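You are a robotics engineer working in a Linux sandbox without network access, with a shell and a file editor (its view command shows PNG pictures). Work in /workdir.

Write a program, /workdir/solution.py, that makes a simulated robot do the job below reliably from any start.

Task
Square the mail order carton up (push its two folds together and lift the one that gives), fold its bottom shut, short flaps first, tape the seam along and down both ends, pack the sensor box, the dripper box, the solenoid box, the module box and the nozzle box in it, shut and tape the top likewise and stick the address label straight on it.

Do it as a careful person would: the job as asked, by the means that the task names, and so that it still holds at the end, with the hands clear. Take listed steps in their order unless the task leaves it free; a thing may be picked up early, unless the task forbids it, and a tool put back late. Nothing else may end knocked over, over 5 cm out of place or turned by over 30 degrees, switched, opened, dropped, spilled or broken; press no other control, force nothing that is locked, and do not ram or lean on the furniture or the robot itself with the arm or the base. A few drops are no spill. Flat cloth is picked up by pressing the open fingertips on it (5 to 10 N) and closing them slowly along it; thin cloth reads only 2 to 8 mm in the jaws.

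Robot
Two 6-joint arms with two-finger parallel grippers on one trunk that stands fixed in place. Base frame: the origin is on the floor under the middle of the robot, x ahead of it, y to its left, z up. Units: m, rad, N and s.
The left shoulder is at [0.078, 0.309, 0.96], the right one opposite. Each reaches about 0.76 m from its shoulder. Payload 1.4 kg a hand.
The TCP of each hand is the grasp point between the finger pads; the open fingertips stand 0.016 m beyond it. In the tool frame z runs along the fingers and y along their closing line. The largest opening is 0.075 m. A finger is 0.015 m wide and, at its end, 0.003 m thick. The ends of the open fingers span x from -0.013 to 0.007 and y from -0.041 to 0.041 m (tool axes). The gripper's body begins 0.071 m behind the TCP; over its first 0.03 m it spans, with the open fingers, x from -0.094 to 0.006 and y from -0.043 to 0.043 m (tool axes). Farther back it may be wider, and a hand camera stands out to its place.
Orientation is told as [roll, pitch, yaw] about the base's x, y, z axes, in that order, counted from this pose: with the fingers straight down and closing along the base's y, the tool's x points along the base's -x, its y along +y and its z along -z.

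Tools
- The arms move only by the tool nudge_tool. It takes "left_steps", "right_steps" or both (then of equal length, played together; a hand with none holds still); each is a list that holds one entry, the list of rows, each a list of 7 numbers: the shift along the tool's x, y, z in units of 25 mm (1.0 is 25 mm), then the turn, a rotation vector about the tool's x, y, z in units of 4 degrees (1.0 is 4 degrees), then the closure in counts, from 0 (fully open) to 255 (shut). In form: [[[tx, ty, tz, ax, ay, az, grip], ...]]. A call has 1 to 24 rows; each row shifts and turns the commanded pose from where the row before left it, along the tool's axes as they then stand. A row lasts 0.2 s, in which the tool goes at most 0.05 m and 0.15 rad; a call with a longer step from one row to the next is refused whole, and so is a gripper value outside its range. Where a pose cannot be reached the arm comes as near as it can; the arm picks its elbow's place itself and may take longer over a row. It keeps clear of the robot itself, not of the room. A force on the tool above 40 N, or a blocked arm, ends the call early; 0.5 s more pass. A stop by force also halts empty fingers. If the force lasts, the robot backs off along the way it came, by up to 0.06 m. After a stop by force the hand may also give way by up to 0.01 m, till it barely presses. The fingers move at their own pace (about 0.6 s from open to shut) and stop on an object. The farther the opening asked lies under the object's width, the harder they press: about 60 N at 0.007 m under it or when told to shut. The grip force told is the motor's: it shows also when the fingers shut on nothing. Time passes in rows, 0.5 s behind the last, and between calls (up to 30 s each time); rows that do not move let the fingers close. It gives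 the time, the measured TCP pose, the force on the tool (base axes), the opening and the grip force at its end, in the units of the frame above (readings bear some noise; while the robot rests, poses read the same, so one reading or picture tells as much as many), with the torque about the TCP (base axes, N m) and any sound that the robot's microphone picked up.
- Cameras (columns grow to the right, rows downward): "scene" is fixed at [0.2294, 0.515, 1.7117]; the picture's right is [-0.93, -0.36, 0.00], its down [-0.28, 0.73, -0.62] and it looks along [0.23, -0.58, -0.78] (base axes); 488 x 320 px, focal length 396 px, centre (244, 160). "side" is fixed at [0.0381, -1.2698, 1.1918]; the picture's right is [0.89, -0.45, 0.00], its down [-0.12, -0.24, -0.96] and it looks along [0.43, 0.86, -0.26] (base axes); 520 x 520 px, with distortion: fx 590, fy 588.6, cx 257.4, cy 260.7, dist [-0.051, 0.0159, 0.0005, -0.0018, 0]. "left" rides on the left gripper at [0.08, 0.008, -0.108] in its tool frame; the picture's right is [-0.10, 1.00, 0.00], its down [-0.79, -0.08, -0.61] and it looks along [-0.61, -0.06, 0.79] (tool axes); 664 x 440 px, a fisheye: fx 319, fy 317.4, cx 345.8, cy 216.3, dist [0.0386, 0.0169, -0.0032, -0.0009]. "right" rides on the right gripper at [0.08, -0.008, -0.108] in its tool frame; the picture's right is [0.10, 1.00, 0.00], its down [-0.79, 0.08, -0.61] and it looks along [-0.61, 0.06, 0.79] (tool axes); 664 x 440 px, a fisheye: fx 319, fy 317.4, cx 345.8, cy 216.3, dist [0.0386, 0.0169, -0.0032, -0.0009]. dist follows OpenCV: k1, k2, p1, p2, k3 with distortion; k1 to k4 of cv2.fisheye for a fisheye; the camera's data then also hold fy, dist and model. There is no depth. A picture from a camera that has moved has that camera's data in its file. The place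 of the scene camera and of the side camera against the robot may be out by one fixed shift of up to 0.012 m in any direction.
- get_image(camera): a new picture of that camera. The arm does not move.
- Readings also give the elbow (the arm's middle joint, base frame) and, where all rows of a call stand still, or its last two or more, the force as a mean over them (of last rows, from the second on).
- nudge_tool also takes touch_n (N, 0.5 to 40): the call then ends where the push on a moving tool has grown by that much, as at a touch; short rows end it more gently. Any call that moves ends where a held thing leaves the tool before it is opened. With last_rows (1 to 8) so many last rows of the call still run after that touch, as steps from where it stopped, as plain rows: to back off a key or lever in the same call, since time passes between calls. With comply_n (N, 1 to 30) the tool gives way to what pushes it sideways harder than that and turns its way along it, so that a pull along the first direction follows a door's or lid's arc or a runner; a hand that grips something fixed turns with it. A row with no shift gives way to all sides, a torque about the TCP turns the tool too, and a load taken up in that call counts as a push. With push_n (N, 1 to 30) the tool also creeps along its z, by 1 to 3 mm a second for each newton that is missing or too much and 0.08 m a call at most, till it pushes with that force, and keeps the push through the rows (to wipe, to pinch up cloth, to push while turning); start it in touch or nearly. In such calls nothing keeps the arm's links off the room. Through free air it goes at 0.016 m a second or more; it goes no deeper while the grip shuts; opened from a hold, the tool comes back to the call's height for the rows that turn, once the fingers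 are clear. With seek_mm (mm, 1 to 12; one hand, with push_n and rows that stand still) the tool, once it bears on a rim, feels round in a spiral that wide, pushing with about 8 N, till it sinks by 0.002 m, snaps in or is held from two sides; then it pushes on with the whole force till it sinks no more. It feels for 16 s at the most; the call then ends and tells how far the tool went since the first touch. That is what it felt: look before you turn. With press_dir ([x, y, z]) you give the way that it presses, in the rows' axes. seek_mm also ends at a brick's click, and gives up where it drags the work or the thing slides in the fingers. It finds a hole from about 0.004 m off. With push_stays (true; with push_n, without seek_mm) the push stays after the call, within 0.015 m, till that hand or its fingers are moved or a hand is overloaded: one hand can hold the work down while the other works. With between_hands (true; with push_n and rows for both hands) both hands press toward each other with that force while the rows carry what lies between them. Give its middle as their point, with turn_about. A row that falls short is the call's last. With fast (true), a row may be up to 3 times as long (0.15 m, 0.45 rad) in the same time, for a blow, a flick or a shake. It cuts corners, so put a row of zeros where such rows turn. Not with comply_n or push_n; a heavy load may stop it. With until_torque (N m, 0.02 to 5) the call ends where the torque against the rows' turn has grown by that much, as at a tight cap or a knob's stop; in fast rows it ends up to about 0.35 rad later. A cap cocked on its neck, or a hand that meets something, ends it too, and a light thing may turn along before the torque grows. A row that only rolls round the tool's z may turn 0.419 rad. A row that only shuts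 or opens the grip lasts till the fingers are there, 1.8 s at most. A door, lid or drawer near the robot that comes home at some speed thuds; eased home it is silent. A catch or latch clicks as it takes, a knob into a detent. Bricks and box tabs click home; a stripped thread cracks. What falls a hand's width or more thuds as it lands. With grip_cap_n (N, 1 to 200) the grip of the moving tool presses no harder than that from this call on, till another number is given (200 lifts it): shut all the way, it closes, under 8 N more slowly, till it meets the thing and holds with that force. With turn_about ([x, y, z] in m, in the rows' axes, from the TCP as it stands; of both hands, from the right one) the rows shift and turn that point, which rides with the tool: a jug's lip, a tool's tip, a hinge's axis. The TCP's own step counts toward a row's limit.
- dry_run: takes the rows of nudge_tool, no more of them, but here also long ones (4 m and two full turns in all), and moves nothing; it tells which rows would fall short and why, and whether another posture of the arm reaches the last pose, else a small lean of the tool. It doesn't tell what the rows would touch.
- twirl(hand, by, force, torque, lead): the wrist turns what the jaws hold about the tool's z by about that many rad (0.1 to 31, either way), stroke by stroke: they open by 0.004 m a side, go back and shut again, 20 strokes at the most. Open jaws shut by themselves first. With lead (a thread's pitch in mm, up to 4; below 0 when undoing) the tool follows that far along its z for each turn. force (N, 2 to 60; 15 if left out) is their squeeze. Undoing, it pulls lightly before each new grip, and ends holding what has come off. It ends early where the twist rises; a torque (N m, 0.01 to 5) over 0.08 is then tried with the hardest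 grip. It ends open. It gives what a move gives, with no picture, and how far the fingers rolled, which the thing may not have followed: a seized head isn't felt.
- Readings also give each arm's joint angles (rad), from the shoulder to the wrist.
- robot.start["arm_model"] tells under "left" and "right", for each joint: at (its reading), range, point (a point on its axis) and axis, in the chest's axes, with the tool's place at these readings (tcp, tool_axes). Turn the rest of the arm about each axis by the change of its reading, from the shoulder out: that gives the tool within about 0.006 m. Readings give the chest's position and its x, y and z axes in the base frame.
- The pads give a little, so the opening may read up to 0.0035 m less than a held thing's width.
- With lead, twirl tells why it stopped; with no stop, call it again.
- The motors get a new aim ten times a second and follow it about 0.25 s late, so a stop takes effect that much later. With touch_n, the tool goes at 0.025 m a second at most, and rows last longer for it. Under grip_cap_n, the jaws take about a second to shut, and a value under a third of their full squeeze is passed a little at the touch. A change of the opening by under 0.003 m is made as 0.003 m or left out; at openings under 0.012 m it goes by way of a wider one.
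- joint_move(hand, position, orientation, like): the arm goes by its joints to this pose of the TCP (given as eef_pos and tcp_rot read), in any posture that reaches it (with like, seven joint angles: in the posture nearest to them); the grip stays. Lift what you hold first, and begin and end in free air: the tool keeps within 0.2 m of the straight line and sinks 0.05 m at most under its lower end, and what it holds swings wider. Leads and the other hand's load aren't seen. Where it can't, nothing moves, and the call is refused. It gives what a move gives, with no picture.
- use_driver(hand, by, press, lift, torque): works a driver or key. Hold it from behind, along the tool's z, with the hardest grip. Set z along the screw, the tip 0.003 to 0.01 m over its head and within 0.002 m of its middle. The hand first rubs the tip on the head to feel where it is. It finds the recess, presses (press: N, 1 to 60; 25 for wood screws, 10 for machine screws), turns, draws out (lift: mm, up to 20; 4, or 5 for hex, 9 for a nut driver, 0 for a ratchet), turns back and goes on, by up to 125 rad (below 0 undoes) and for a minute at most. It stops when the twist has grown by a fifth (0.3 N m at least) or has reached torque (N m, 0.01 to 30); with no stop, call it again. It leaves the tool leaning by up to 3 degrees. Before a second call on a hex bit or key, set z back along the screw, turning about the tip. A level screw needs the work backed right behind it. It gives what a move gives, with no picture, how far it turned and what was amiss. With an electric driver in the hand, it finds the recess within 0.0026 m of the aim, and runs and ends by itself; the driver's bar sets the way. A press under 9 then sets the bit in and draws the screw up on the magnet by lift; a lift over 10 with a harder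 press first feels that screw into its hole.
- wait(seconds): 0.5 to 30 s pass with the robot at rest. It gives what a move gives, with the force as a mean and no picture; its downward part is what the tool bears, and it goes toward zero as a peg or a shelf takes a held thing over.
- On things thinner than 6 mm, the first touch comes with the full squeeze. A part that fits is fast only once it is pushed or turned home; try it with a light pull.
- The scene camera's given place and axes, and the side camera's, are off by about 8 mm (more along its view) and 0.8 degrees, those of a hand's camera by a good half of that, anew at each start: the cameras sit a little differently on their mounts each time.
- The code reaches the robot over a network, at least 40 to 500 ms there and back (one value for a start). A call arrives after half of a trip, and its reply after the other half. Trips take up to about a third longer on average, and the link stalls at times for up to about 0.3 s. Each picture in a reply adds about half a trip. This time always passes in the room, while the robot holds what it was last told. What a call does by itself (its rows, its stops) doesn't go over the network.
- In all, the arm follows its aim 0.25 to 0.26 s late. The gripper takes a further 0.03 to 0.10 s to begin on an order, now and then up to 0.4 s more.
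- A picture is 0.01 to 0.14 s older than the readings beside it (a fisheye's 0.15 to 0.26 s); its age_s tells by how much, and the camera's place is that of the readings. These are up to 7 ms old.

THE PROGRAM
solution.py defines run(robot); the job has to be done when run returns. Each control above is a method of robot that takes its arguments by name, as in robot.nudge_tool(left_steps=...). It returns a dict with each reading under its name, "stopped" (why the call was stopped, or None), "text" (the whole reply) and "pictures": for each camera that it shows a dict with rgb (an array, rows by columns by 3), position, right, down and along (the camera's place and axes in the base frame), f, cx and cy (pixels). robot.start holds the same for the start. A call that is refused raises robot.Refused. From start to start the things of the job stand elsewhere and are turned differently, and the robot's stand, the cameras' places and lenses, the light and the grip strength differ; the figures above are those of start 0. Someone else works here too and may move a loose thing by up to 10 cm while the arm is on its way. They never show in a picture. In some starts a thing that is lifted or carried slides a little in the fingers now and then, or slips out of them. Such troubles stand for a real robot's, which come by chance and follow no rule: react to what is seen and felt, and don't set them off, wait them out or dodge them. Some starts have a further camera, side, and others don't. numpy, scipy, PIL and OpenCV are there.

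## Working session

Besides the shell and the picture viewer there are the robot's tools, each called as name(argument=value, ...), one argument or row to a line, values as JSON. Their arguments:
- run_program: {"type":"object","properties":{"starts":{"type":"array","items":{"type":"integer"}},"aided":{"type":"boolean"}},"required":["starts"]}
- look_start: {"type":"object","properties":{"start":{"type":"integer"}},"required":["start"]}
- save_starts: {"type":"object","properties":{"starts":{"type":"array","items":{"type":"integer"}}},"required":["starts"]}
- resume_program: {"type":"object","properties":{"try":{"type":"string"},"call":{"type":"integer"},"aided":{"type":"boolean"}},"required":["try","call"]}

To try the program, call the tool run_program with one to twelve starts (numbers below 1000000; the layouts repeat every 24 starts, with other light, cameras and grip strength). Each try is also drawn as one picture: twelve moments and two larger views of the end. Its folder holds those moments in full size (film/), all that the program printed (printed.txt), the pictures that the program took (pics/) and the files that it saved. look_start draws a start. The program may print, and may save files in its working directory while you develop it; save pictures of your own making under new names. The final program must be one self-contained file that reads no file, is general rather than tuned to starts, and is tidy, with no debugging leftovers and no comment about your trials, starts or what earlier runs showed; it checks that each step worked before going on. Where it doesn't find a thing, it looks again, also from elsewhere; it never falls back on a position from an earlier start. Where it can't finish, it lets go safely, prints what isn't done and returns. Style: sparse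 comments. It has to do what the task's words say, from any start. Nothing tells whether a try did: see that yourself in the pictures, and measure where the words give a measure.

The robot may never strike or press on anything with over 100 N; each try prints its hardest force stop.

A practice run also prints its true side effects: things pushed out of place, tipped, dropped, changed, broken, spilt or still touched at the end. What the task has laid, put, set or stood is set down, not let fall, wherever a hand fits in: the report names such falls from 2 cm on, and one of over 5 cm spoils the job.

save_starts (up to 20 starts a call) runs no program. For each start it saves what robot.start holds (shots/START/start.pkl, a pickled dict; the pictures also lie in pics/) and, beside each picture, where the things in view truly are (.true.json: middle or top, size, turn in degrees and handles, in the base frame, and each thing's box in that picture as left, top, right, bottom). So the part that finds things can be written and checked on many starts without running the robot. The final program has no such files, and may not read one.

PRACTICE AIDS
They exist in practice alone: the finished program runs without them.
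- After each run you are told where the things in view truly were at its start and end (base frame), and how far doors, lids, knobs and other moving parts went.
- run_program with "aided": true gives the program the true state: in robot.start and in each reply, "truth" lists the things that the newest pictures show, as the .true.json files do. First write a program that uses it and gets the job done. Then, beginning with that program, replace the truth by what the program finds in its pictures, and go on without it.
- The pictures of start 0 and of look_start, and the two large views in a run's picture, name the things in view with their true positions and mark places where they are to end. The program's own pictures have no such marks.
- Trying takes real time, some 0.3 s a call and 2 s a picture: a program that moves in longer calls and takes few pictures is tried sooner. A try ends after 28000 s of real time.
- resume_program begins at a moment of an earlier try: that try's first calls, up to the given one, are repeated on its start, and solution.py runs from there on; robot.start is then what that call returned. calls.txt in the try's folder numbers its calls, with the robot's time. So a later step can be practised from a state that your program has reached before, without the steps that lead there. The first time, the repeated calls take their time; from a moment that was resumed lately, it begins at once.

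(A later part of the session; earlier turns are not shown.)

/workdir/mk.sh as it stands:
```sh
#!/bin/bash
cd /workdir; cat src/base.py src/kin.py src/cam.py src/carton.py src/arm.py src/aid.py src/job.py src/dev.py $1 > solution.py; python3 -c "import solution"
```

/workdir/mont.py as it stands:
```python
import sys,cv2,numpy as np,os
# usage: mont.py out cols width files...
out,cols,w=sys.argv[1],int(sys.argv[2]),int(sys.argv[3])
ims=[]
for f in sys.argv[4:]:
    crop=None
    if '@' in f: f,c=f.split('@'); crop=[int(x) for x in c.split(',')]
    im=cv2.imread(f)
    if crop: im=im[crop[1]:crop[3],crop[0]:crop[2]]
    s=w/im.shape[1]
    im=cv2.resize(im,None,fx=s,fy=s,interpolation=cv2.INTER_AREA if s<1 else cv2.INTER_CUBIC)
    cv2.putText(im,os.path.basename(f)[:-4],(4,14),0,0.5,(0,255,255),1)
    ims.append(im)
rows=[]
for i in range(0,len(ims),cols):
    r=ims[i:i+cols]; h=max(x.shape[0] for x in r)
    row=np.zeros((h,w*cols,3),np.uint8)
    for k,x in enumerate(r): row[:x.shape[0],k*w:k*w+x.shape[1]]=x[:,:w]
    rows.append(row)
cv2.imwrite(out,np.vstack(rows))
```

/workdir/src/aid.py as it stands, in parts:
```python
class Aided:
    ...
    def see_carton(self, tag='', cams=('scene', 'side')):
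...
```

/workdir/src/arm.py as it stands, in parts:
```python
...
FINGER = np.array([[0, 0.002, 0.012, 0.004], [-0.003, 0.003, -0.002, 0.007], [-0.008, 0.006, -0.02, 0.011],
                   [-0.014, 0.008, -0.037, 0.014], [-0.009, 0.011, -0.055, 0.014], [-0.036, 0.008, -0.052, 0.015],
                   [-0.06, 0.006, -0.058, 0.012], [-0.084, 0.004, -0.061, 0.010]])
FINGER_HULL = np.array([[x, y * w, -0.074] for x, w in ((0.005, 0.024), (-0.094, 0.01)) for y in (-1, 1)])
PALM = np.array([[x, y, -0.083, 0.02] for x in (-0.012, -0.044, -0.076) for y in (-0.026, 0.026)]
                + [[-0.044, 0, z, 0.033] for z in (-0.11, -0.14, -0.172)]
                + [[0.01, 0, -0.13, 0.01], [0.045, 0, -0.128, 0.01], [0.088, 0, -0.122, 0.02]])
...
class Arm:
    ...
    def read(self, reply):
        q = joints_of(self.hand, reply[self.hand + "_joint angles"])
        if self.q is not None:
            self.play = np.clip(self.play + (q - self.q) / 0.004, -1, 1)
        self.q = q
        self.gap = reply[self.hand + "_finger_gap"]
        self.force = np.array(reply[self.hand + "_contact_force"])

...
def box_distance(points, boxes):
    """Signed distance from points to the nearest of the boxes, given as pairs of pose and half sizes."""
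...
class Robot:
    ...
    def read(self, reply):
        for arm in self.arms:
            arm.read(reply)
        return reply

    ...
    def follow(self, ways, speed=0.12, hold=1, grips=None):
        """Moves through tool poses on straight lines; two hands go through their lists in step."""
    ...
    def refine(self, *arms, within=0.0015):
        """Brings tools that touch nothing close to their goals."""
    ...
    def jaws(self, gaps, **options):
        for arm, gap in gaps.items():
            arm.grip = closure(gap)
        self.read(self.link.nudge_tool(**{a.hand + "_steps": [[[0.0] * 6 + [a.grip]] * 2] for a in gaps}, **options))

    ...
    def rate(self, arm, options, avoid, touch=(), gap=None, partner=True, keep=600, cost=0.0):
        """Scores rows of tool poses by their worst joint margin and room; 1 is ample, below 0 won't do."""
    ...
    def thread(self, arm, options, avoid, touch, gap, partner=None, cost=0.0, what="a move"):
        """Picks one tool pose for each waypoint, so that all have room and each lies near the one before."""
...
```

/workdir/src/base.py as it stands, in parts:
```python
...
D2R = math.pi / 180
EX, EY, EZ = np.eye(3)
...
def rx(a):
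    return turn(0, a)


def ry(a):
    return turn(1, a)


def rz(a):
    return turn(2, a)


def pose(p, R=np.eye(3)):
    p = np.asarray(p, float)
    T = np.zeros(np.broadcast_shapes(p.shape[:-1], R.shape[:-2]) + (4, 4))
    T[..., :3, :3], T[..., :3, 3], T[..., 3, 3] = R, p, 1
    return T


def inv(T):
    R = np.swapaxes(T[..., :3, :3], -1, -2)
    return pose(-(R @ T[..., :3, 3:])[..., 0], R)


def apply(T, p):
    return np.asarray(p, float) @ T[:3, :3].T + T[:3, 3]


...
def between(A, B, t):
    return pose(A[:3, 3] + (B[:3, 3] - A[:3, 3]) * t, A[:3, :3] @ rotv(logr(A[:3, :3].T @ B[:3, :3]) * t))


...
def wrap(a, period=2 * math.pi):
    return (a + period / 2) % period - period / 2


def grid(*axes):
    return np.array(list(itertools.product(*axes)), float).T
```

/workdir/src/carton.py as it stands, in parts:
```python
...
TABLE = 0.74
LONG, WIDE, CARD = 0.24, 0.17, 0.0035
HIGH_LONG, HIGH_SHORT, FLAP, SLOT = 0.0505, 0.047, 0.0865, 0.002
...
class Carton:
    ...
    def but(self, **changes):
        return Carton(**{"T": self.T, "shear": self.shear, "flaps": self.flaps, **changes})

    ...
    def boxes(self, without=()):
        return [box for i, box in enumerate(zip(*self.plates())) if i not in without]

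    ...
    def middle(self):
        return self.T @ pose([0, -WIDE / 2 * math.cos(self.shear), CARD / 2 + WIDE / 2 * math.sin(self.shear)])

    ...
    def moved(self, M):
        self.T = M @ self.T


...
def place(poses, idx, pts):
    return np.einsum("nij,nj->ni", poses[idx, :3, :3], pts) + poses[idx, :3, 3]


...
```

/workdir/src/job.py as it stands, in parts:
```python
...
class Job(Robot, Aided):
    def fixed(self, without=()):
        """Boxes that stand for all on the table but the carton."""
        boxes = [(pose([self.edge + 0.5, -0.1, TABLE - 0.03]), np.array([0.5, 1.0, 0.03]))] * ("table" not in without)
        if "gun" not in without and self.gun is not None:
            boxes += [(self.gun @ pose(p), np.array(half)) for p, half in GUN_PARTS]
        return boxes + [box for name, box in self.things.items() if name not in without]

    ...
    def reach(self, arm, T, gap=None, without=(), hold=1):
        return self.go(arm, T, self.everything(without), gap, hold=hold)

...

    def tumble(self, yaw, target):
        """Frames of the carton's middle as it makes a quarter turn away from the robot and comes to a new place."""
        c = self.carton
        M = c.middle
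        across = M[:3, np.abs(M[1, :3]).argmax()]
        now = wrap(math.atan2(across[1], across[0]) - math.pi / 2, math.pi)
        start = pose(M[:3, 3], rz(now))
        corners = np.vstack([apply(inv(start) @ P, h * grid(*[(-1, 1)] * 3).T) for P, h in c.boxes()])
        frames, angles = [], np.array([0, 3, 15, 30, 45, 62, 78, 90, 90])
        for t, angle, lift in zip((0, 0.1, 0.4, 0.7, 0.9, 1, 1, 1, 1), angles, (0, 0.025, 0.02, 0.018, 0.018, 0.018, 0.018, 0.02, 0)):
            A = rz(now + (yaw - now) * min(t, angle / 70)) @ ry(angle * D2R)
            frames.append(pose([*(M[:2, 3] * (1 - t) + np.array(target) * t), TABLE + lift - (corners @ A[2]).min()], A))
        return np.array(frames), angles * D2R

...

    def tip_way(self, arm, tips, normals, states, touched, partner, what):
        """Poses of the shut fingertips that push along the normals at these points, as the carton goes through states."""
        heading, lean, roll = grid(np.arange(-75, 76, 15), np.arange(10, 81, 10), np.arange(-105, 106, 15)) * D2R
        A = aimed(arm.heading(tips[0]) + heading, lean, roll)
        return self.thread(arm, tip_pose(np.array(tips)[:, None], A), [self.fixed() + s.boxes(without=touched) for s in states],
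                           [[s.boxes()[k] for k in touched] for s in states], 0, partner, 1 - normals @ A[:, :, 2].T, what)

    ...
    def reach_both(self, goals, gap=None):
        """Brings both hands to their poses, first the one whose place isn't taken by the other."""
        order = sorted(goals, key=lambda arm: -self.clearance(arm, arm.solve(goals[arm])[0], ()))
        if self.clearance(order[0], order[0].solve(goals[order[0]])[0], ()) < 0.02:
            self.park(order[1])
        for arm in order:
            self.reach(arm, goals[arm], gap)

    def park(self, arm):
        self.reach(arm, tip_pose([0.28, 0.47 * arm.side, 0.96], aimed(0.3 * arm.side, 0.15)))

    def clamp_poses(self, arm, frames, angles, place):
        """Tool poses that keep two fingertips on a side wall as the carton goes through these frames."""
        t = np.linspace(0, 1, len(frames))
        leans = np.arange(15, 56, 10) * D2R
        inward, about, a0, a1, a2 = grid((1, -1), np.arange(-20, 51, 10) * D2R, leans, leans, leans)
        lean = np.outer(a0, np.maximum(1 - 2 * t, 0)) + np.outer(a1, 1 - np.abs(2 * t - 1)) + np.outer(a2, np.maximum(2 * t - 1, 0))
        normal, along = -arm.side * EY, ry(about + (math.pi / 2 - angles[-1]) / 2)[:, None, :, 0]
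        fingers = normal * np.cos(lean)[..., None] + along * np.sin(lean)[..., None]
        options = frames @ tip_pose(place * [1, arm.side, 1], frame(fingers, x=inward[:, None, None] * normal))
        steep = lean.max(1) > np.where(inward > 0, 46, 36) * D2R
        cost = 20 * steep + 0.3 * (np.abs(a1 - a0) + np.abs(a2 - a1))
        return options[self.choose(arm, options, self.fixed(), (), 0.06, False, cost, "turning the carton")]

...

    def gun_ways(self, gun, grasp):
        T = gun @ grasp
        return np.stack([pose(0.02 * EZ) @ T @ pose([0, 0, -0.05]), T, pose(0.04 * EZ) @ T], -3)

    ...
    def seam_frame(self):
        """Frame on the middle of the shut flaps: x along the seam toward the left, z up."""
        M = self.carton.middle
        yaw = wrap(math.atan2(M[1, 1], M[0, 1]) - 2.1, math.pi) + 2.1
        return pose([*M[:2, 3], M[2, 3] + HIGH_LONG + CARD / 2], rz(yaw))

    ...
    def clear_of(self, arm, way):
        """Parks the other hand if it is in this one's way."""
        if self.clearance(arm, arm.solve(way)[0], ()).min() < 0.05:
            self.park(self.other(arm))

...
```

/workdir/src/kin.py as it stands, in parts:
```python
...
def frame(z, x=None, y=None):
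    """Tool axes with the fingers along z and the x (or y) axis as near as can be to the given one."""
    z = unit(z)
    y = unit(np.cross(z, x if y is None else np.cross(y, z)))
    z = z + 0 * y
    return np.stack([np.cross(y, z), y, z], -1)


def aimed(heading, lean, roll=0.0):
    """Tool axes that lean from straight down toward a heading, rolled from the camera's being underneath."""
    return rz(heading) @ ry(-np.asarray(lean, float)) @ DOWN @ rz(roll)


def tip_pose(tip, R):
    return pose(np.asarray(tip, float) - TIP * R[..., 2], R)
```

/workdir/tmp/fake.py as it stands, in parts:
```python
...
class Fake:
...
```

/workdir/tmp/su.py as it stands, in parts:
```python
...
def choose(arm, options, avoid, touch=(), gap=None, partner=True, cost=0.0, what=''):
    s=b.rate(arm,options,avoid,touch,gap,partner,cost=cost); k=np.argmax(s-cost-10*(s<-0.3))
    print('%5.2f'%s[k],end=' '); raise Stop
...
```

```bash
cd /workdir
python3 - <<'E'
import re
s=open('src/job.py').read()
a=s.index('    def tumble(self'); b=s.index('    def tip_way(')
s=s[:a]+'''    def tumble(self, end, yaw, target):
        """Frames of the lying carton's middle as this end is raised and it comes to stand at a new place."""
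        c = self.carton
        M = c.middle
        now = math.atan2(*((1 - 2 * end) * M[1::-1, 0]))
        start = pose(M[:3, 3], rz(now))
        corners = np.vstack([apply(inv(start) @ P, h * grid(*[(-1, 1)] * 3).T) for P, h in c.boxes()])
        frames, angles = [], np.array([0, 3, 15, 30, 45, 62, 78, 90, 90])
        for t, angle, lift in zip((0, 0.1, 0.4, 0.7, 0.9, 1, 1, 1, 1), angles, (0, 0.025, 0.02, 0.018, 0.018, 0.018, 0.018, 0.02, 0)):
            A = rz(now + wrap(yaw - now) * min(t, angle / 70)) @ ry(angle * D2R)
            frames.append(pose([*(M[:2, 3] * (1 - t) + np.array(target) * t), TABLE + lift - (corners @ A[2]).min()], A))
        return np.array(frames)

    def stand_up(self, end, yaw, target):
        L, c = self.left, self.carton
        frames = self.tumble(end, yaw, target)
        plates = c.plates()[0]
        k = 4 + 4 * end + np.argmax(plates[:4, 2, 3])
        flap = inv(frames[0]) @ plates[k]
        heading, side, along = grid(np.arange(-65, 66, 5) * D2R, (1, -1), (-0.02, 0, 0.02))
        G = pose(np.c_[0 * along + flap[0, 3] - FLAP / 2 + 0.02, along, 0 * along + flap[2, 3]],
                 frame(rz(heading)[..., 0], y=side[:, None] * EZ))
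        ways = frames @ G[:, None]
        ways = np.concatenate([ways[:, :1] @ pose([0, 0, -0.06]), ways], 1)
        fits = self.rate(L, ways[:, :2], c.boxes(without=(k,)), gap=0.03, partner=False) > 0.3
        way = ways[self.choose(L, ways, self.fixed(), gap=0.03, partner=False, cost=20.0 * ~fits + 10 * np.abs(along), what="standing the carton up")]
        self.clear_of(L, way)
        self.reach(L, way[0], 0.06)
        self.refine(L, within=0.004)
        self.follow({L: way[1]}, 0.06)
        self.jaws({L: 0}, grip_cap_n=30)
        L.load = (0.1, apply(inv(way[1]), frames[0, :3, 3]))
        self.follow({L: way[2:9]}, 0.1)
        L.load = None
        self.follow({L: way[9]}, 0.03)
        self.jaws({L: 0.05}, grip_cap_n=200)
        self.follow({L: pose(0.05 * EZ) @ L.goal @ pose([0, 0, -0.02])}, 0.06)
        c.moved(frames[-1] @ inv(frames[0]))
        self.see_carton('stands')

'''+s[b:]
a=s.index('    def clamp_poses('); b=s.index('    def gun_ways(')
s=s[:a]+'''    def foot_frame(self):
        """Frame on the table under the standing carton's middle, x along the seam and away from the robot."""
        S = self.seam_frame()
        return pose([*S[:2, 3], TABLE], S[:3, :3] @ rz(math.pi))

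    def wall_way(self, arm, frames, high, offs, what):
        """Tool poses that keep both open fingertips on the long wall at the arm's side, as the carton goes through frames."""
        inward, about, lean = grid((1, -1), np.arange(-40, 41, 10) * D2R, np.arange(15, 76, 5) * D2R)
        normal = -arm.side * EY
        A = frame(normal * np.cos(lean)[:, None] - ry(about)[..., 2] * np.sin(lean)[:, None], x=inward[:, None] * normal)
        tips = high * EZ - np.outer(WIDE / 2 + CARD + np.array(offs), normal)
        local = tip_pose(tips, A[:, None])
        shape = self.carton.but(T=inv(self.foot_frame()) @ self.carton.T)
        hull = np.vstack([PALM, FINGER[2:]])
        room = (box_distance(hull[:, :3] @ np.swapaxes(A, 1, 2) + local[:, np.argmin(offs), None, :3, 3], shape.boxes()) - hull[:, 3]).min(-1)
        cost = 20.0 * (room < 0.006) + 0.5 * np.abs(about) + 0.3 * lean
        options = frames @ local
        k = self.choose(arm, options, self.fixed(), (), 0.075, False, cost, what)
        print('wall', arm.hand, inward[k], about[k] / D2R, lean[k] / D2R, room[k])  #dev
        return options[k]

    def herd(self, target):
        """Slides the standing carton to a place (x, y, yaw) between the fingertips of both hands."""
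        start, goal = self.foot_frame(), pose([*target[:2], TABLE], rz(target[2]))
        frames = np.array([between(start, goal, t) for t in (0, 0, 0, 0.33, 0.67, 1, 1)])
        ways = {arm: self.wall_way(arm, frames, 0.11, (0.04, 0.01, 0, 0, 0, 0, 0.03), "sliding the carton") for arm in self.arms}
        self.reach_both({arm: way[0] for arm, way in ways.items()}, 0.075)
        self.follow({arm: way[1] for arm, way in ways.items()}, 0.08)
        self.refine(*self.arms, within=0.003)
        for k in range(2, 6):
            for arm in self.arms:
                arm.push = -2.5 * arm.side * frames[k, :3, 1]
            self.follow({arm: way[k] for arm, way in ways.items()}, 0.05, hold=0)
        for arm in self.arms:
            arm.push = None
        self.follow({arm: way[6] for arm, way in ways.items()}, 0.06)
        self.carton.moved(goal @ inv(start))
        self.see_carton('herded')

    def lay_down(self):
        """Tips the standing carton over onto the right hand, which stops its foot and then lets it down."""
        L, R, F = self.left, self.right, self.foot_frame()
        foot = F @ pose([0, -WIDE / 2 - CARD, 0])
        frames = foot @ pose(np.zeros(3), rx(np.array([0, 0, 0, 8, 16, 26, 36, 46]) * D2R)) @ inv(foot) @ F
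        push = self.wall_way(L, frames, 0.16, (0.04, 0.01, 0, 0, 0, 0, 0, 0), "tipping the carton")
        tips = apply(foot, [[0, -y, z] for y, z in ((0.04, 0.04), (0.006, 0.016), (0.03, 0.016), (0.12, 0.014), (0.2, 0.01), (0.23, 0.02))])
        heading, lean, roll = grid(np.arange(-50, 11, 5), np.arange(40, 71, 5), np.arange(-120, 121, 15)) * D2R
        A = aimed(heading + math.pi / 2, lean, roll)
        hull = A @ FINGER_HULL.T
        ramp = np.arctan2(hull[:, 2], -hull[:, 1]).max(-1)
        options = tip_pose(tips, F[:3, :3] @ A[:, None])
        table, *rest = self.fixed()
        k = self.choose(R, options, rest, [table], 0, False, 2 * ramp, "letting the carton down")
        print('ramp', ramp[k] / D2R, heading[k] / D2R, lean[k] / D2R, roll[k] / D2R)  #dev
        stop = options[k]
        self.reach(R, stop[0], 0)
        self.reach(L, push[0], 0.075)
        self.follow({L: push[1], R: stop[1]}, 0.06)
        self.refine(L, R, within=0.003)
        self.follow({L: push[2:5]}, 0.05)
        self.see_carton('tip16')  #dev
        self.follow({L: push[5:], R: [between(stop[1], stop[2], t) for t in (0.3, 0.7, 1)]}, 0.05)
        self.see_carton('tip46')  #dev
        self.follow({R: stop[3]}, 0.06)
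        self.see_carton('tip70')  #dev
        self.follow({R: stop[4:]}, 0.05)
        self.carton.moved(foot @ pose(np.zeros(3), rx(math.pi / 2)) @ inv(foot))
        self.see_carton('lies')

'''+s[b:]
open('src/job.py','w').write(s)
E
cat > exp18.py <<'E'
def run(robot):
    b=load(robot,46,'taped'); L,R=b.arms; b.carton.flaps[0]=90*D2R
    b.park(R); b.see_carton('')
    b.herd((0.47,-0.08,0)); save(b,'herded')
    b.lay_down(); save(b,'lies')
    b.stand_up(1,-125*D2R,(0.46,-0.1)); save(b,'flipped')
E
./mk.sh exp18.py
cat > tmp/t.py <<'E'
exec(open('/workdir/tmp/fake.py').read())
def see(b,tag='',*a,**k):
    c=b.carton
    if tag.startswith('broken'): c.flaps[c.upper,int(tag[-1])]=50*D2R
    if tag=='pressed':
        for i in (1,3): c.flaps[c.upper,i]=93*D2R
    print(tag,c.middle[:3,3],b.left.q,b.right.q)
Job.see_carton=see
def errs(b): print(b.left.q,b.right.q)
def gunpos(*a): pass
def pics(*a,**k): pass
def save(*a,**k): pass
def gunshot(b,tag,*a,**k): print(tag,b.right.q)
_load=load
def load(robot,run,name):
    b=_load(robot,run,name)
    for a in b.arms: robot.q[a.hand]=a.q_cmd.copy(); robot.gap[a.hand]=a.gap
    return b
os.chdir('/workdir/tmp'); t=time.time(); f=Fake(); run(f); print(time.time()-t,f.rows)
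E
python3 tmp/t.py
```

```text
 [ 0.479 -0.131  0.876] [ 0.654 -0.041  0.257 -0.41   0.038  0.43 ] [-0.632 -0.008  0.23  -0.402 -0.004 -0.34 ]
wall left -1.0 -29.999999999999996 40.0 0.007481464883954396
wall right -1.0 0.0 25.0 0.018252142826010214
herded [ 0.47  -0.08   0.876] [-0.446  0.389  0.595 -1.883  0.603  1.179] [-0.104  0.75  -0.039 -0.496 -1.103 -1.811]
   tight tipping the carton left 0.0 0.0
wall left 1.0 -40.0 14.999999999999998 0.02583990867854045
ramp 55.536999390679235 -50.0 70.0 45.0
tip16 [ 0.47  -0.08   0.876] [-0.402  0.565  0.219 -1.67   0.847 -1.7  ] [ 0.004  0.843  0.911 -2.909 -0.628  0.527]
tip46 [ 0.47  -0.08   0.876] [-0.707  1.013 -1.103 -0.475  0.316 -1.653] [-0.076  0.805  0.906 -2.863 -0.714  0.475]
tip70 [ 0.47  -0.08   0.876] [-0.707  1.013 -1.103 -0.475  0.316 -1.653] [-0.358  0.784  0.803 -2.567 -0.954  0.247]
lies [ 0.47  -0.305  0.829] [-0.707  1.013 -1.103 -0.475  0.316 -1.653] [-0.635  0.799  0.486 -1.892 -1.144 -0.174]
stands [ 0.46  -0.1    0.792] [-1.052  0.5   -0.041 -1.523 -0.363 -0.167] [-0.635  0.799  0.486 -1.892 -1.144 -0.174]
0.7014570236206055 303
```

```bash
cd /workdir && sed -i 's/push = self.wall_way(L, frames, 0.16,/push = self.wall_way(L, frames, 0.15,/' src/job.py && ./mk.sh exp18.py && python3 tmp/t.py | head -8
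```

```text
 [ 0.479 -0.131  0.876] [ 0.654 -0.041  0.257 -0.41   0.038  0.43 ] [-0.632 -0.008  0.23  -0.402 -0.004 -0.34 ]
wall left -1.0 -29.999999999999996 40.0 0.007481464883954396
wall right -1.0 0.0 25.0 0.018252142826010214
herded [ 0.47  -0.08   0.876] [-0.446  0.389  0.595 -1.883  0.603  1.179] [-0.104  0.75  -0.039 -0.496 -1.103 -1.811]
   tight tipping the carton left 0.28 0.06
wall left 1.0 -40.0 14.999999999999998 0.025845730575787134
ramp 55.536999390679235 -50.0 70.0 45.0
tip16 [ 0.47  -0.08   0.876] [-0.396  0.582  0.235 -1.699  0.851 -1.694] [ 0.004  0.843  0.911 -2.909 -0.628  0.527]
```

resume_program(
  try="046_start0",
  call=240,
  aided=true,
)

```text
start 0: the program crashed; ended at 514 s after 34 calls; force stops 0; side effects: order carton back is still touched; picture: runs/049_start0/film.png
truly, at the start (base frame, m): mail order carton middle [0.53, -0.195, 0.742], turned -90.0 degrees; sensor box middle [0.725, -0.097, 0.76], turned -152.0 degrees; mail order carton inside top [0.485, -0.195, 0.828], turned -90.0 degrees; dripper box middle [0.408, 0.034, 0.757], turned 169.0 degrees; solenoid box middle [0.668, 0.163, 0.76], turned 23.0 degrees; module box middle [0.424, 0.176, 0.756], turned -95.0 degrees; nozzle box middle [0.62, -0.018, 0.755], turned 13.0 degrees; address label middle [0.705, 0.045, 0.815], turned -90.0 degrees; mail order carton front bottom flap middle [0.436, -0.195, 0.742], turned to 0.0 degrees (shut 90.0, open 0.0); mail order carton left bottom flap middle [0.44, -0.16, 0.749], turned to 0.0 degrees (shut 90.0, open 0.0); mail order carton back bottom flap middle [0.436, -0.365, 0.752], turned to 0.0 degrees (shut 90.0, open 0.0); mail order carton left wall middle [0.53, -0.16, 0.749],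 turned to 2.0 degrees (shut 90.0, open 0.0); mail order carton right bottom flap middle [0.44, -0.4, 0.745], turned to -0.0 degrees (shut 90.0, open 0.0); mail order carton back wall middle [0.53, -0.365, 0.752], turned to 178.0 degrees (shut 90.0, open 0.0); mail order carton right wall middle [0.53, -0.4, 0.745], turned to 2.0 degrees (shut 90.0, open 0.0); mail order carton left top flap middle [0.62, -0.16, 0.749], turned to 0.0 degrees (shut 90.0, open 0.0)
truly, at the end (base frame, m): mail order carton middle [0.476, -0.279, 0.863], turned 11.0 degrees; sensor box middle [0.725, -0.097, 0.76], turned -152.0 degrees; dripper box middle [0.439, 0.317, 0.757], turned 90.0 degrees; solenoid box middle [0.668, 0.163, 0.76], turned 23.0 degrees; module box middle [0.424, 0.176, 0.756], turned -95.0 degrees; nozzle box middle [0.623, 0.011, 0.755], turned -28.0 degrees; address label middle [0.705, 0.045, 0.815], turned -90.0 degrees; mail order carton back wall middle [0.445, -0.124, 0.936], turned to 89.7 degrees (shut 90.0, open 0.0); mail order carton back bottom flap middle [0.456, -0.183, 0.964], turned to 90.2 degrees (shut 90.0, open 0.0); mail order carton left bottom flap middle [0.387, -0.235, 0.942], turned to 90.0 degrees (shut 90.0, open 0.0); mail order carton front bottom flap middle [0.473, -0.261, 0.927], turned to 90.2 degrees (shut 90.0, open 0.0); mail order carton back top flap middle [0.437, -0.085, 0.851], turned to -1.0 degrees (shut 90.0, open 0.0); red tape gun middle [0.502, -0.578, 0.769], turned 29.0 degrees; mail order carton front top flap middle [0.468, -0.239, 0.779], turned to 2.2 degrees (shut 90.0, open 0.0); mail order carton left wall middle [0.341, -0.225, 0.9], turned to 90.3 degrees (shut 90.0, open 0.0); mail order carton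 right top flap middle [0.573, -0.141, 0.818], turned to -0.0 degrees (shut 90.0, open 0.0)
truly, parts that move: mail order carton front bottom flap turns from 90 (shut) to 0 (open) degrees: 0 at the start, 0 to 90.2 on the way, 90.2 at the end; mail order carton left bottom flap turns from 90 (shut) to 0 (open) degrees: 0 at the start, 0 to 90 on the way, 90 at the end; mail order carton back bottom flap turns from 90 (shut) to 0 (open) degrees: 0 at the start, 0 to 90.3 on the way, 90.2 at the end; mail order carton left wall turns from 90 (shut) to 0 (open) degrees: 2 at the start, 2 to 90.3 on the way, 90.3 at the end; mail order carton right bottom flap turns from 90 (shut) to 0 (open) degrees: -0 at the start, -0 to 90 on the way, 90 at the end; mail order carton back wall turns from 90 (shut) to 0 (open) degrees: 178 at the start, 89.7 to 178 on the way, 89.7 at the end; mail order carton right wall turns from 90 (shut) to 0 (open) degrees: 2 at the start, 2 to 90.3 on the way, 90.3 at the end; mail order carton left top flap turns from 90 (shut) to 0 (open) degrees: 0 at the start, 0 to 1.2 on the way, 1.2 at the end
[244 465s]  mid [ 0.478 -0.139  0.876] X [ 0.  0. -1.] Y [-0.86  0.51  0.  ] shear 90 flaps [90 90 90 90] [1 0 2 1]
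wall left -1.0 -29.999999999999996 40.0 0.007513526122236304
wall right -1.0 0.0 25.0 0.018251458514049624
[257 487s] herded mid [ 0.471 -0.083  0.876] X [ 0.  0. -1.] Y [-1.   -0.02 -0.  ] shear 90 flaps [90 90 90 90] [ 0  0 -1  1]
checkpoint herded call 257
   tight tipping the carton left 0.23 0.05
wall left 1.0 -40.0 14.999999999999998 0.02584979122650959
ramp 59.58620075557235 -40.0 59.99999999999999 45.0
[265 504s] tip16 mid [ 0.472 -0.125  0.893] X [-0.01  0.25 -0.97] Y [-1.   -0.02  0.  ] shear 90 flaps [90 90 90 90] [ 2  0 -1  1]
[268 508s] tip46 mid [ 0.466 -0.18   0.904] X [-0.06  0.5  -0.86] Y [-1.   -0.09  0.02] shear 90 flaps [90 90 90 90] [ 1  0 -1  1]
[271 511s] tip70 mid [ 0.461 -0.201  0.9  ] X [-0.08  0.41 -0.91] Y [-0.98 -0.19  0.  ] shear 90 flaps [90 90 90 90] [ 2  0 -1  1]
[274 514s] lies mid [ 0.46  -0.201  0.9  ] X [-0.08  0.41 -0.91] Y [-0.98 -0.19 -0.  ] shear 90 flaps [90 90 90 90] [ 2  0 -1  1]
checkpoint lies call 274
   tight standing the carton up left -15.49 -1.3
Traceback (most recent call last):
  File "solution.py", line 1325, in run
    b.stand_up(1,-125*D2R,(0.46,-0.1)); save(b,'flipped')
    ~~~~~~~~~~^^^^^^^^^^^^^^^^^^^^^^^^
  File "solution.py", line 838, in stand_up
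    way = ways[self.choose(L, ways, self.fixed(), gap=0.03, partner=False, cost=20.0 * ~fits + 10 * np.abs(along), what="standing the carton up")]
               ~~~~~~~~~~~^^^^^^^^^^^^^^^^^^^^^^^^^^^^^^^^^^^^^^^^^^^^^^^^^^^^^^^^^^^^^^^^^^^^^^^^^^^^^^^^^^^^^^^^^^^^^^^^^^^^^^^^^^^^^^^^^^^^^^^
  File "solution.py", line 620, in choose
    raise Failed("the %s arm has no posture for %s" % (arm.hand, what))
<run_path>.Failed: the left arm has no posture for standing the carton up
```

```bash
cd /workdir/runs/049_start0 && python3 ../../mont.py /workdir/tmp/m.png 4 400 tip16_side.png@130,130,430,430 tip46_side.png@130,130,430,430 tip70_side.png@130,130,430,430 lies_side.png@130,130,430,430 tip16_scene.png@130,40,380,240 tip46_scene.png@130,40,380,240 tip70_scene.png@130,40,380,240 lies_scene.png@130,40,380,240
```

```text
(no output)
```

View /workdir/tmp/m.png

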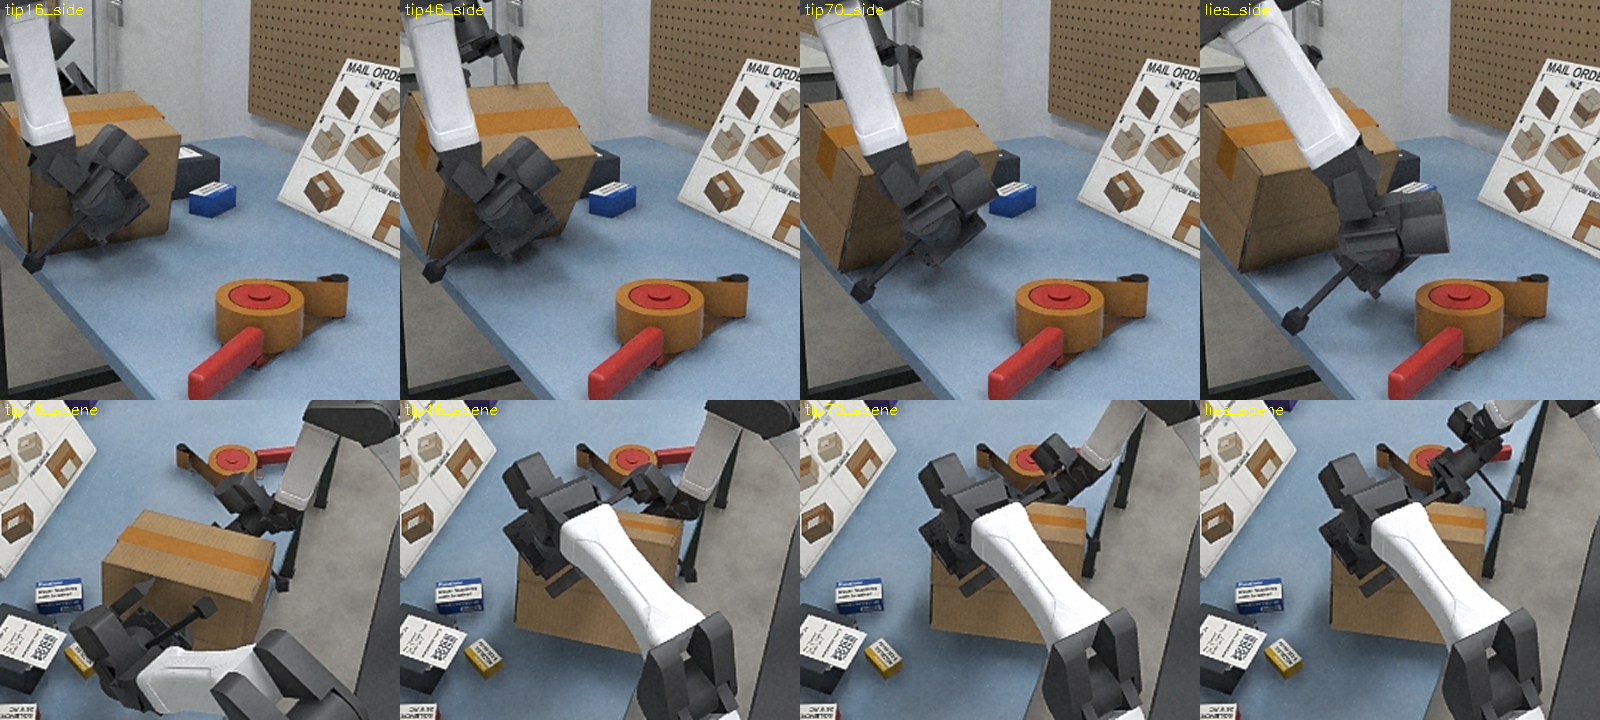

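```bash
cd /workdir && python3 - <<'E'
s=open('src/job.py').read()
a=s.index('    def lay_down('); b=s.index('    def gun_ways(')
s=s[:a]+'''    def lay_down(self):
        """Tips the standing carton over onto the right hand, which stops its foot and then lets it down."""
        L, R, c, F = self.left, self.right, self.carton, self.foot_frame()
        foot = F @ pose([0, -WIDE / 2 - CARD, 0])
        tilts = foot @ pose(np.zeros(3), rx(np.array([0, 0, 0, 11, 24, 36, 48]) * D2R))
        tips = [apply(T, [0, WIDE + 2 * CARD + off, high]) for T, off, high in
                zip(tilts, (0.04, 0.01, 0, 0, 0, 0, 0), (0.14, 0.14, 0.14, 0.145, 0.15, 0.152, 0.154))]
        states = [c.but(T=T @ inv(foot) @ c.T) for T in tilts]
        push = self.tip_way(L, tips, -tilts[:, :3, 1], states, range(12), None, "tipping the carton")
        tips = apply(foot, [[0, -y, z] for y, z in ((0.04, 0.04), (0.005, 0.016), (0.05, 0.016), (0.12, 0.014), (0.2, 0.01), (0.23, 0.02))])
        heading, lean, roll = grid(np.arange(-50, 11, 5), np.arange(40, 71, 5), np.arange(-120, 121, 15)) * D2R
        A = aimed(heading + math.pi / 2, lean, roll)
        hull = A @ FINGER_HULL.T
        ramp = np.arctan2(hull[:, 2], -hull[:, 1]).max(-1)
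        table, *rest = self.fixed()
        stop = self.thread(R, tip_pose(tips[:, None], F[:3, :3] @ A), [rest] * 6, [[table]] * 6, 0, None, 3 * ramp, "letting the carton down")
        hull = F[:3, :3].T @ stop[:, :3, :3] @ FINGER_HULL.T; print('ramp', np.arctan2(hull[:, 2], -hull[:, 1]).max(-1) / D2R)  #dev
        self.reach(R, stop[0], 0)
        self.reach(L, push[0], 0)
        self.follow({L: push[1], R: stop[1]}, 0.06)
        self.refine(L, R, within=0.003)
        self.follow({L: push[2:5]}, 0.05)
        self.see_carton('tip16')  #dev
        self.follow({R: stop[2]}, 0.06)
        self.see_carton('tip20')  #dev
        self.follow({L: push[5:]}, 0.04)
        self.see_carton('tip46')  #dev
        self.follow({R: stop[3]}, 0.06)
        self.see_carton('tip70')  #dev
        self.follow({R: stop[4:]}, 0.05)
        c.moved(foot @ pose(np.zeros(3), rx(math.pi / 2)) @ inv(foot))
        self.see_carton('lies')

'''+s[b:]
open('src/job.py','w').write(s)
E
cat > exp18.py <<'E'
def run(robot):
    b=load(robot,49,'herded'); L,R=b.arms
    b.lay_down(); save(b,'lies')
    b.stand_up(1,-125*D2R,(0.46,-0.1)); save(b,'flipped')
E
./mk.sh exp18.py;  python3 tmp/t.py
```

```text
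   tight letting the carton down right 0.56
ramp [40.073 38.791 40.073 43.576 48.208 56.363]
tip16 [ 0.471 -0.083  0.876] [-0.522  0.458  0.231 -1.688  0.994  1.691] [-0.111  0.985  0.215 -1.56  -1.179  0.116]
tip20 [ 0.471 -0.083  0.876] [-0.522  0.458  0.231 -1.688  0.994  1.691] [-0.226  0.959  0.233 -1.492 -1.203  0.021]
tip46 [ 0.471 -0.083  0.876] [-0.696  0.637 -0.093 -1.638  0.85   1.527] [-0.226  0.959  0.233 -1.492 -1.203  0.021]
tip70 [ 0.471 -0.083  0.876] [-0.696  0.637 -0.093 -1.638  0.85   1.527] [-0.402  0.951  0.266 -1.513 -1.183  0.038]
lies [ 0.475 -0.308  0.829] [-0.696  0.637 -0.093 -1.638  0.85   1.527] [-0.61   0.838  0.286 -1.472 -1.081 -0.444]
stands [ 0.46  -0.1    0.792] [-1.068  0.46   0.073 -1.701 -0.396 -0.141] [-0.61   0.838  0.286 -1.472 -1.081 -0.444]
0.7351009845733643 182
```

resume_program(
  try="049_start0",
  call=257,
  aided=true,
)

```text
start 0: the program ran to its end; ended at 539 s after 31 calls; force stops 0; side effects: none; picture: runs/050_start0/film.png
truly, at the start (base frame, m): mail order carton middle [0.53, -0.195, 0.742], turned -90.0 degrees; sensor box middle [0.725, -0.097, 0.76], turned -152.0 degrees; mail order carton inside top [0.485, -0.195, 0.828], turned -90.0 degrees; dripper box middle [0.408, 0.034, 0.757], turned 169.0 degrees; solenoid box middle [0.668, 0.163, 0.76], turned 23.0 degrees; module box middle [0.424, 0.176, 0.756], turned -95.0 degrees; nozzle box middle [0.62, -0.018, 0.755], turned 13.0 degrees; address label middle [0.705, 0.045, 0.815], turned -90.0 degrees; mail order carton front bottom flap middle [0.436, -0.195, 0.742], turned to 0.0 degrees (shut 90.0, open 0.0); mail order carton left bottom flap middle [0.44, -0.16, 0.749], turned to 0.0 degrees (shut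 90.0, open 0.0); mail order carton back bottom flap middle [0.436, -0.365, 0.752], turned to 0.0 degrees (shut 90.0, open 0.0); mail order carton left wall middle [0.53, -0.16, 0.749], turned to 2.0 degrees (shut 90.0, open 0.0); mail order carton right bottom flap middle [0.44, -0.4, 0.745], turned to -0.0 degrees (shut 90.0, open 0.0); mail order carton back wall middle [0.53, -0.365, 0.752], turned to 178.0 degrees (shut 90.0, open 0.0); mail order carton right wall middle [0.53, -0.4, 0.745], turned to 2.0 degrees (shut 90.0, open 0.0); mail order carton left top flap middle [0.62, -0.16, 0.749], turned to 0.0 degrees (shut 90.0, open 0.0)
truly, at the end (base frame, m): mail order carton middle [0.506, -0.03, 0.792], turned -35.0 degrees; sensor box middle [0.725, -0.097, 0.76], turned -152.0 degrees; mail order carton inside top [0.457, -0.101, 0.748], turned -35.0 degrees; dripper box middle [0.439, 0.317, 0.757], turned 90.0 degrees; solenoid box middle [0.668, 0.163, 0.76], turned 23.0 degrees; module box middle [0.424, 0.176, 0.756], turned -95.0 degrees; nozzle box middle [0.623, 0.011, 0.755], turned -28.0 degrees; address label middle [0.705, 0.045, 0.815], turned -90.0 degrees; mail order carton back top flap middle [0.407, -0.172, 0.886], turned to 0.2 degrees (shut 90.0, open 0.0); mail order carton left top flap middle [0.357, -0.032, 0.882], turned to 1.2 degrees (shut 90.0, open 0.0); red tape gun middle [0.502, -0.578, 0.769], turned 29.0 degrees; mail order carton back wall middle [0.407, -0.172, 0.792], turned to 89.7 degrees (shut 90.0, open 0.0); mail order carton right top flap middle [0.557, -0.17, 0.882], turned to 0.0 degrees (shut 90.0, open 0.0); mail order carton front top flap middle [0.506, -0.03, 0.886], turned to 1.2 degrees (shut 90.0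, open 0.0); mail order carton left wall middle [0.356, -0.032, 0.792], turned to 90.3 degrees (shut 90.0, open 0.0); mail order carton back bottom flap middle [0.431, -0.137, 0.742], turned to 90.2 degrees (shut 90.0, open 0.0)
truly, parts that move: mail order carton front bottom flap turns from 90 (shut) to 0 (open) degrees: 0 at the start, 0 to 90.2 on the way, 90.2 at the end; mail order carton left bottom flap turns from 90 (shut) to 0 (open) degrees: 0 at the start, 0 to 90 on the way, 90 at the end; mail order carton back bottom flap turns from 90 (shut) to 0 (open) degrees: 0 at the start, 0 to 90.3 on the way, 90.2 at the end; mail order carton left wall turns from 90 (shut) to 0 (open) degrees: 2 at the start, 2 to 90.3 on the way, 90.3 at the end; mail order carton right bottom flap turns from 90 (shut) to 0 (open) degrees: -0 at the start, -0 to 90 on the way, 90 at the end; mail order carton back wall turns from 90 (shut) to 0 (open) degrees: 178 at the start, 89.7 to 178 on the way, 89.7 at the end; mail order carton right wall turns from 90 (shut) to 0 (open) degrees: 2 at the start, 2 to 90.3 on the way, 90.3 at the end; mail order carton left top flap turns from 90 (shut) to 0 (open) degrees: 0 at the start, 0 to 1.2 on the way, 1.2 at the end
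   tight letting the carton down right 0.56
ramp [40.073 38.791 40.073 43.576 48.208 56.363]
[265 502s] tip16 mid [ 0.473 -0.149  0.901] X [ 0.01  0.42 -0.91] Y [-1.    0.01 -0.  ] shear 90 flaps [90 90 90 90] [ 1  0 -1  1]
[268 504s] tip20 mid [ 0.473 -0.149  0.901] X [ 0.01  0.42 -0.91] Y [-1.    0.01  0.  ] shear 90 flaps [90 90 90 90] [ 1  0 -1  1]
[271 507s] tip46 mid [ 0.472 -0.219  0.893] X [ 0.02  0.77 -0.64] Y [-1.    0.02 -0.  ] shear 90 flaps [90 90 90 90] [ 2  0 -1  1]
[274 510s] tip70 mid [ 0.469 -0.266  0.875] X [ 0.04  0.9  -0.42] Y [-1.    0.04  0.  ] shear 90 flaps [90 90 90 90] [ 2  0 -1  1]
[277 514s] lies mid [ 0.465 -0.294  0.829] X [0.09 1.   0.  ] Y [-1.    0.09  0.  ] shear 90 flaps [90 90 90 90] [ 2  0 -1  1]
checkpoint lies call 277
[288 539s] stands mid [ 0.456 -0.101  0.792] X [0. 0. 1.] Y [-0.82  0.57  0.  ] shear 90 flaps [90 90 90 90] [1 0 0 1]
checkpoint flipped call 288
```

```bash
cd /workdir
cat > tmp/lay.py <<'E'
import json,glob,numpy as np,cv2,math
def things(s):
    d={}
    for f in sorted(glob.glob(f'/workdir/shots/{s}/pics/*.true.json')):
        for t in json.load(open(f))['things']: d[t['name'].replace('mail order ','')]=t
    return d
if __name__=='__main__':
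    W=260; ims=[]
    for s in range(24):
        T=things(s); im=np.full((190,W,3),255,np.uint8)
        px=lambda p:(int((0.5-p[1])*200),int((0.95-p[0])*250*0.8+20))
        def rect(c,size,yaw,col,th=-1):
            a=math.radians(yaw); R=np.array([[math.cos(a),-math.sin(a)],[math.sin(a),math.cos(a)]])
            P=np.array([px(np.array(c[:2])+R@[sx*size[0]/2,sy*size[1]/2]) for sx,sy in((1,1),(1,-1),(-1,-1),(-1,1))])
            cv2.fillPoly(im,[P],col) if th<0 else cv2.polylines(im,[P],True,col,1)
        for n,col in (('sensor box',(255,0,0)),('dripper box',(0,160,0)),('solenoid box',(0,0,255)),('module box',(160,160,0)),('nozzle box',(0,200,255))):
            if n in T: rect(T[n]['centre'],T[n]['size'],T[n]['yaw'],col)
        l=T['address label']; a=math.radians(l['yaw']+90); rect(np.array(l['centre'][:2])+0.026*np.array([math.cos(a),math.sin(a)]),(0.118,0.12),l['yaw']+90,(60,60,60))
        c=T['carton']; a=math.radians(c['yaw']+90); rect(np.array(c['centre'][:2])+0.085*np.array([math.sin(a),-math.cos(a)]),(0.274,0.41),c['yaw']+90,(50,110,160),1)
        g=T.get('red tape gun')
        if g: rect(g['centre'],(0.308,0.124),g['yaw'],(0,120,255),1)
        rect((0.46,-0.1),(0.247,0.177),145,(200,0,200),1)
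        for b in (0.3,-0.3): cv2.circle(im,px((0.06,b)),3,(0,0,0),-1)
        cv2.circle(im,px((0.06,0.3)),int(0.6*200),(200,200,200),1)
        cv2.putText(im,str(s),(4,14),0,0.5,(0,0,0)); cv2.rectangle(im,(0,0),(W-1,189),(0,0,0)); ims.append(im)
    cv2.imwrite('/workdir/tmp/m.png',np.vstack([np.hstack(ims[i:i+6]) for i in range(0,24,6)]))
E
python3 tmp/lay.py
```

```text
Traceback (most recent call last):
  File "/workdir/tmp/lay.py", line 19, in <module>
    c=T['carton']; a=math.radians(c['yaw']+90); rect(np.array(c['centre'][:2])+0.085*np.array([math.sin(a),-math.cos(a)]),(0.274,0.41),c['yaw']+90,(50,110,160),1)
      ~^^^^^^^^^^
KeyError: 'carton'
```

View /workdir/tmp/m.png

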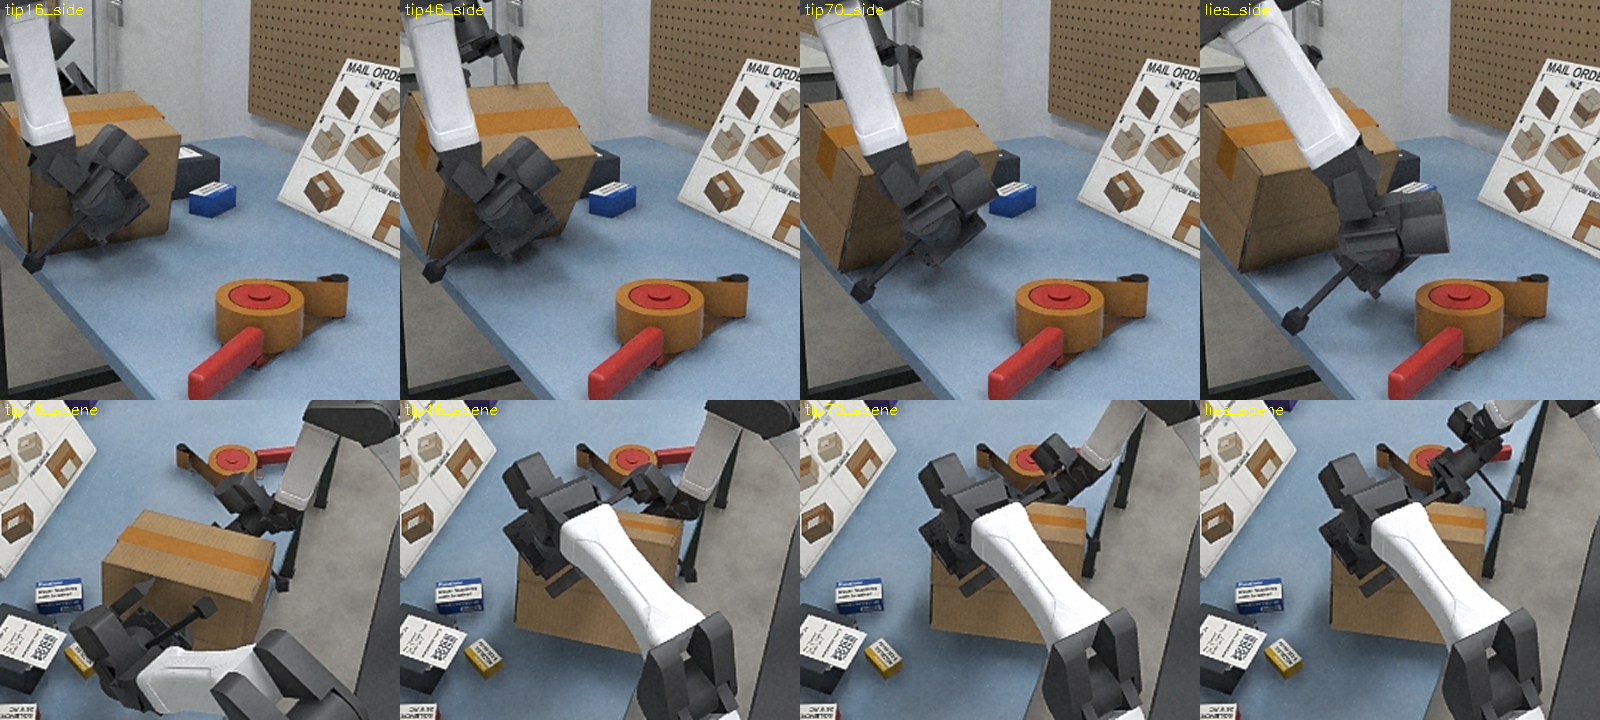

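```bash
cd /workdir && python3 - <<'E'
s=open('tmp/lay.py').read()
s=s.replace("c=T['carton']; a=math.radians(c['yaw']+90); rect(","c=T.get('carton',{'centre':(0,0),'yaw':0}); a=math.radians(c['yaw']+90); rect(")
open('tmp/lay.py','w').write(s)
E
python3 tmp/lay.py
```

```text
(no output)
```

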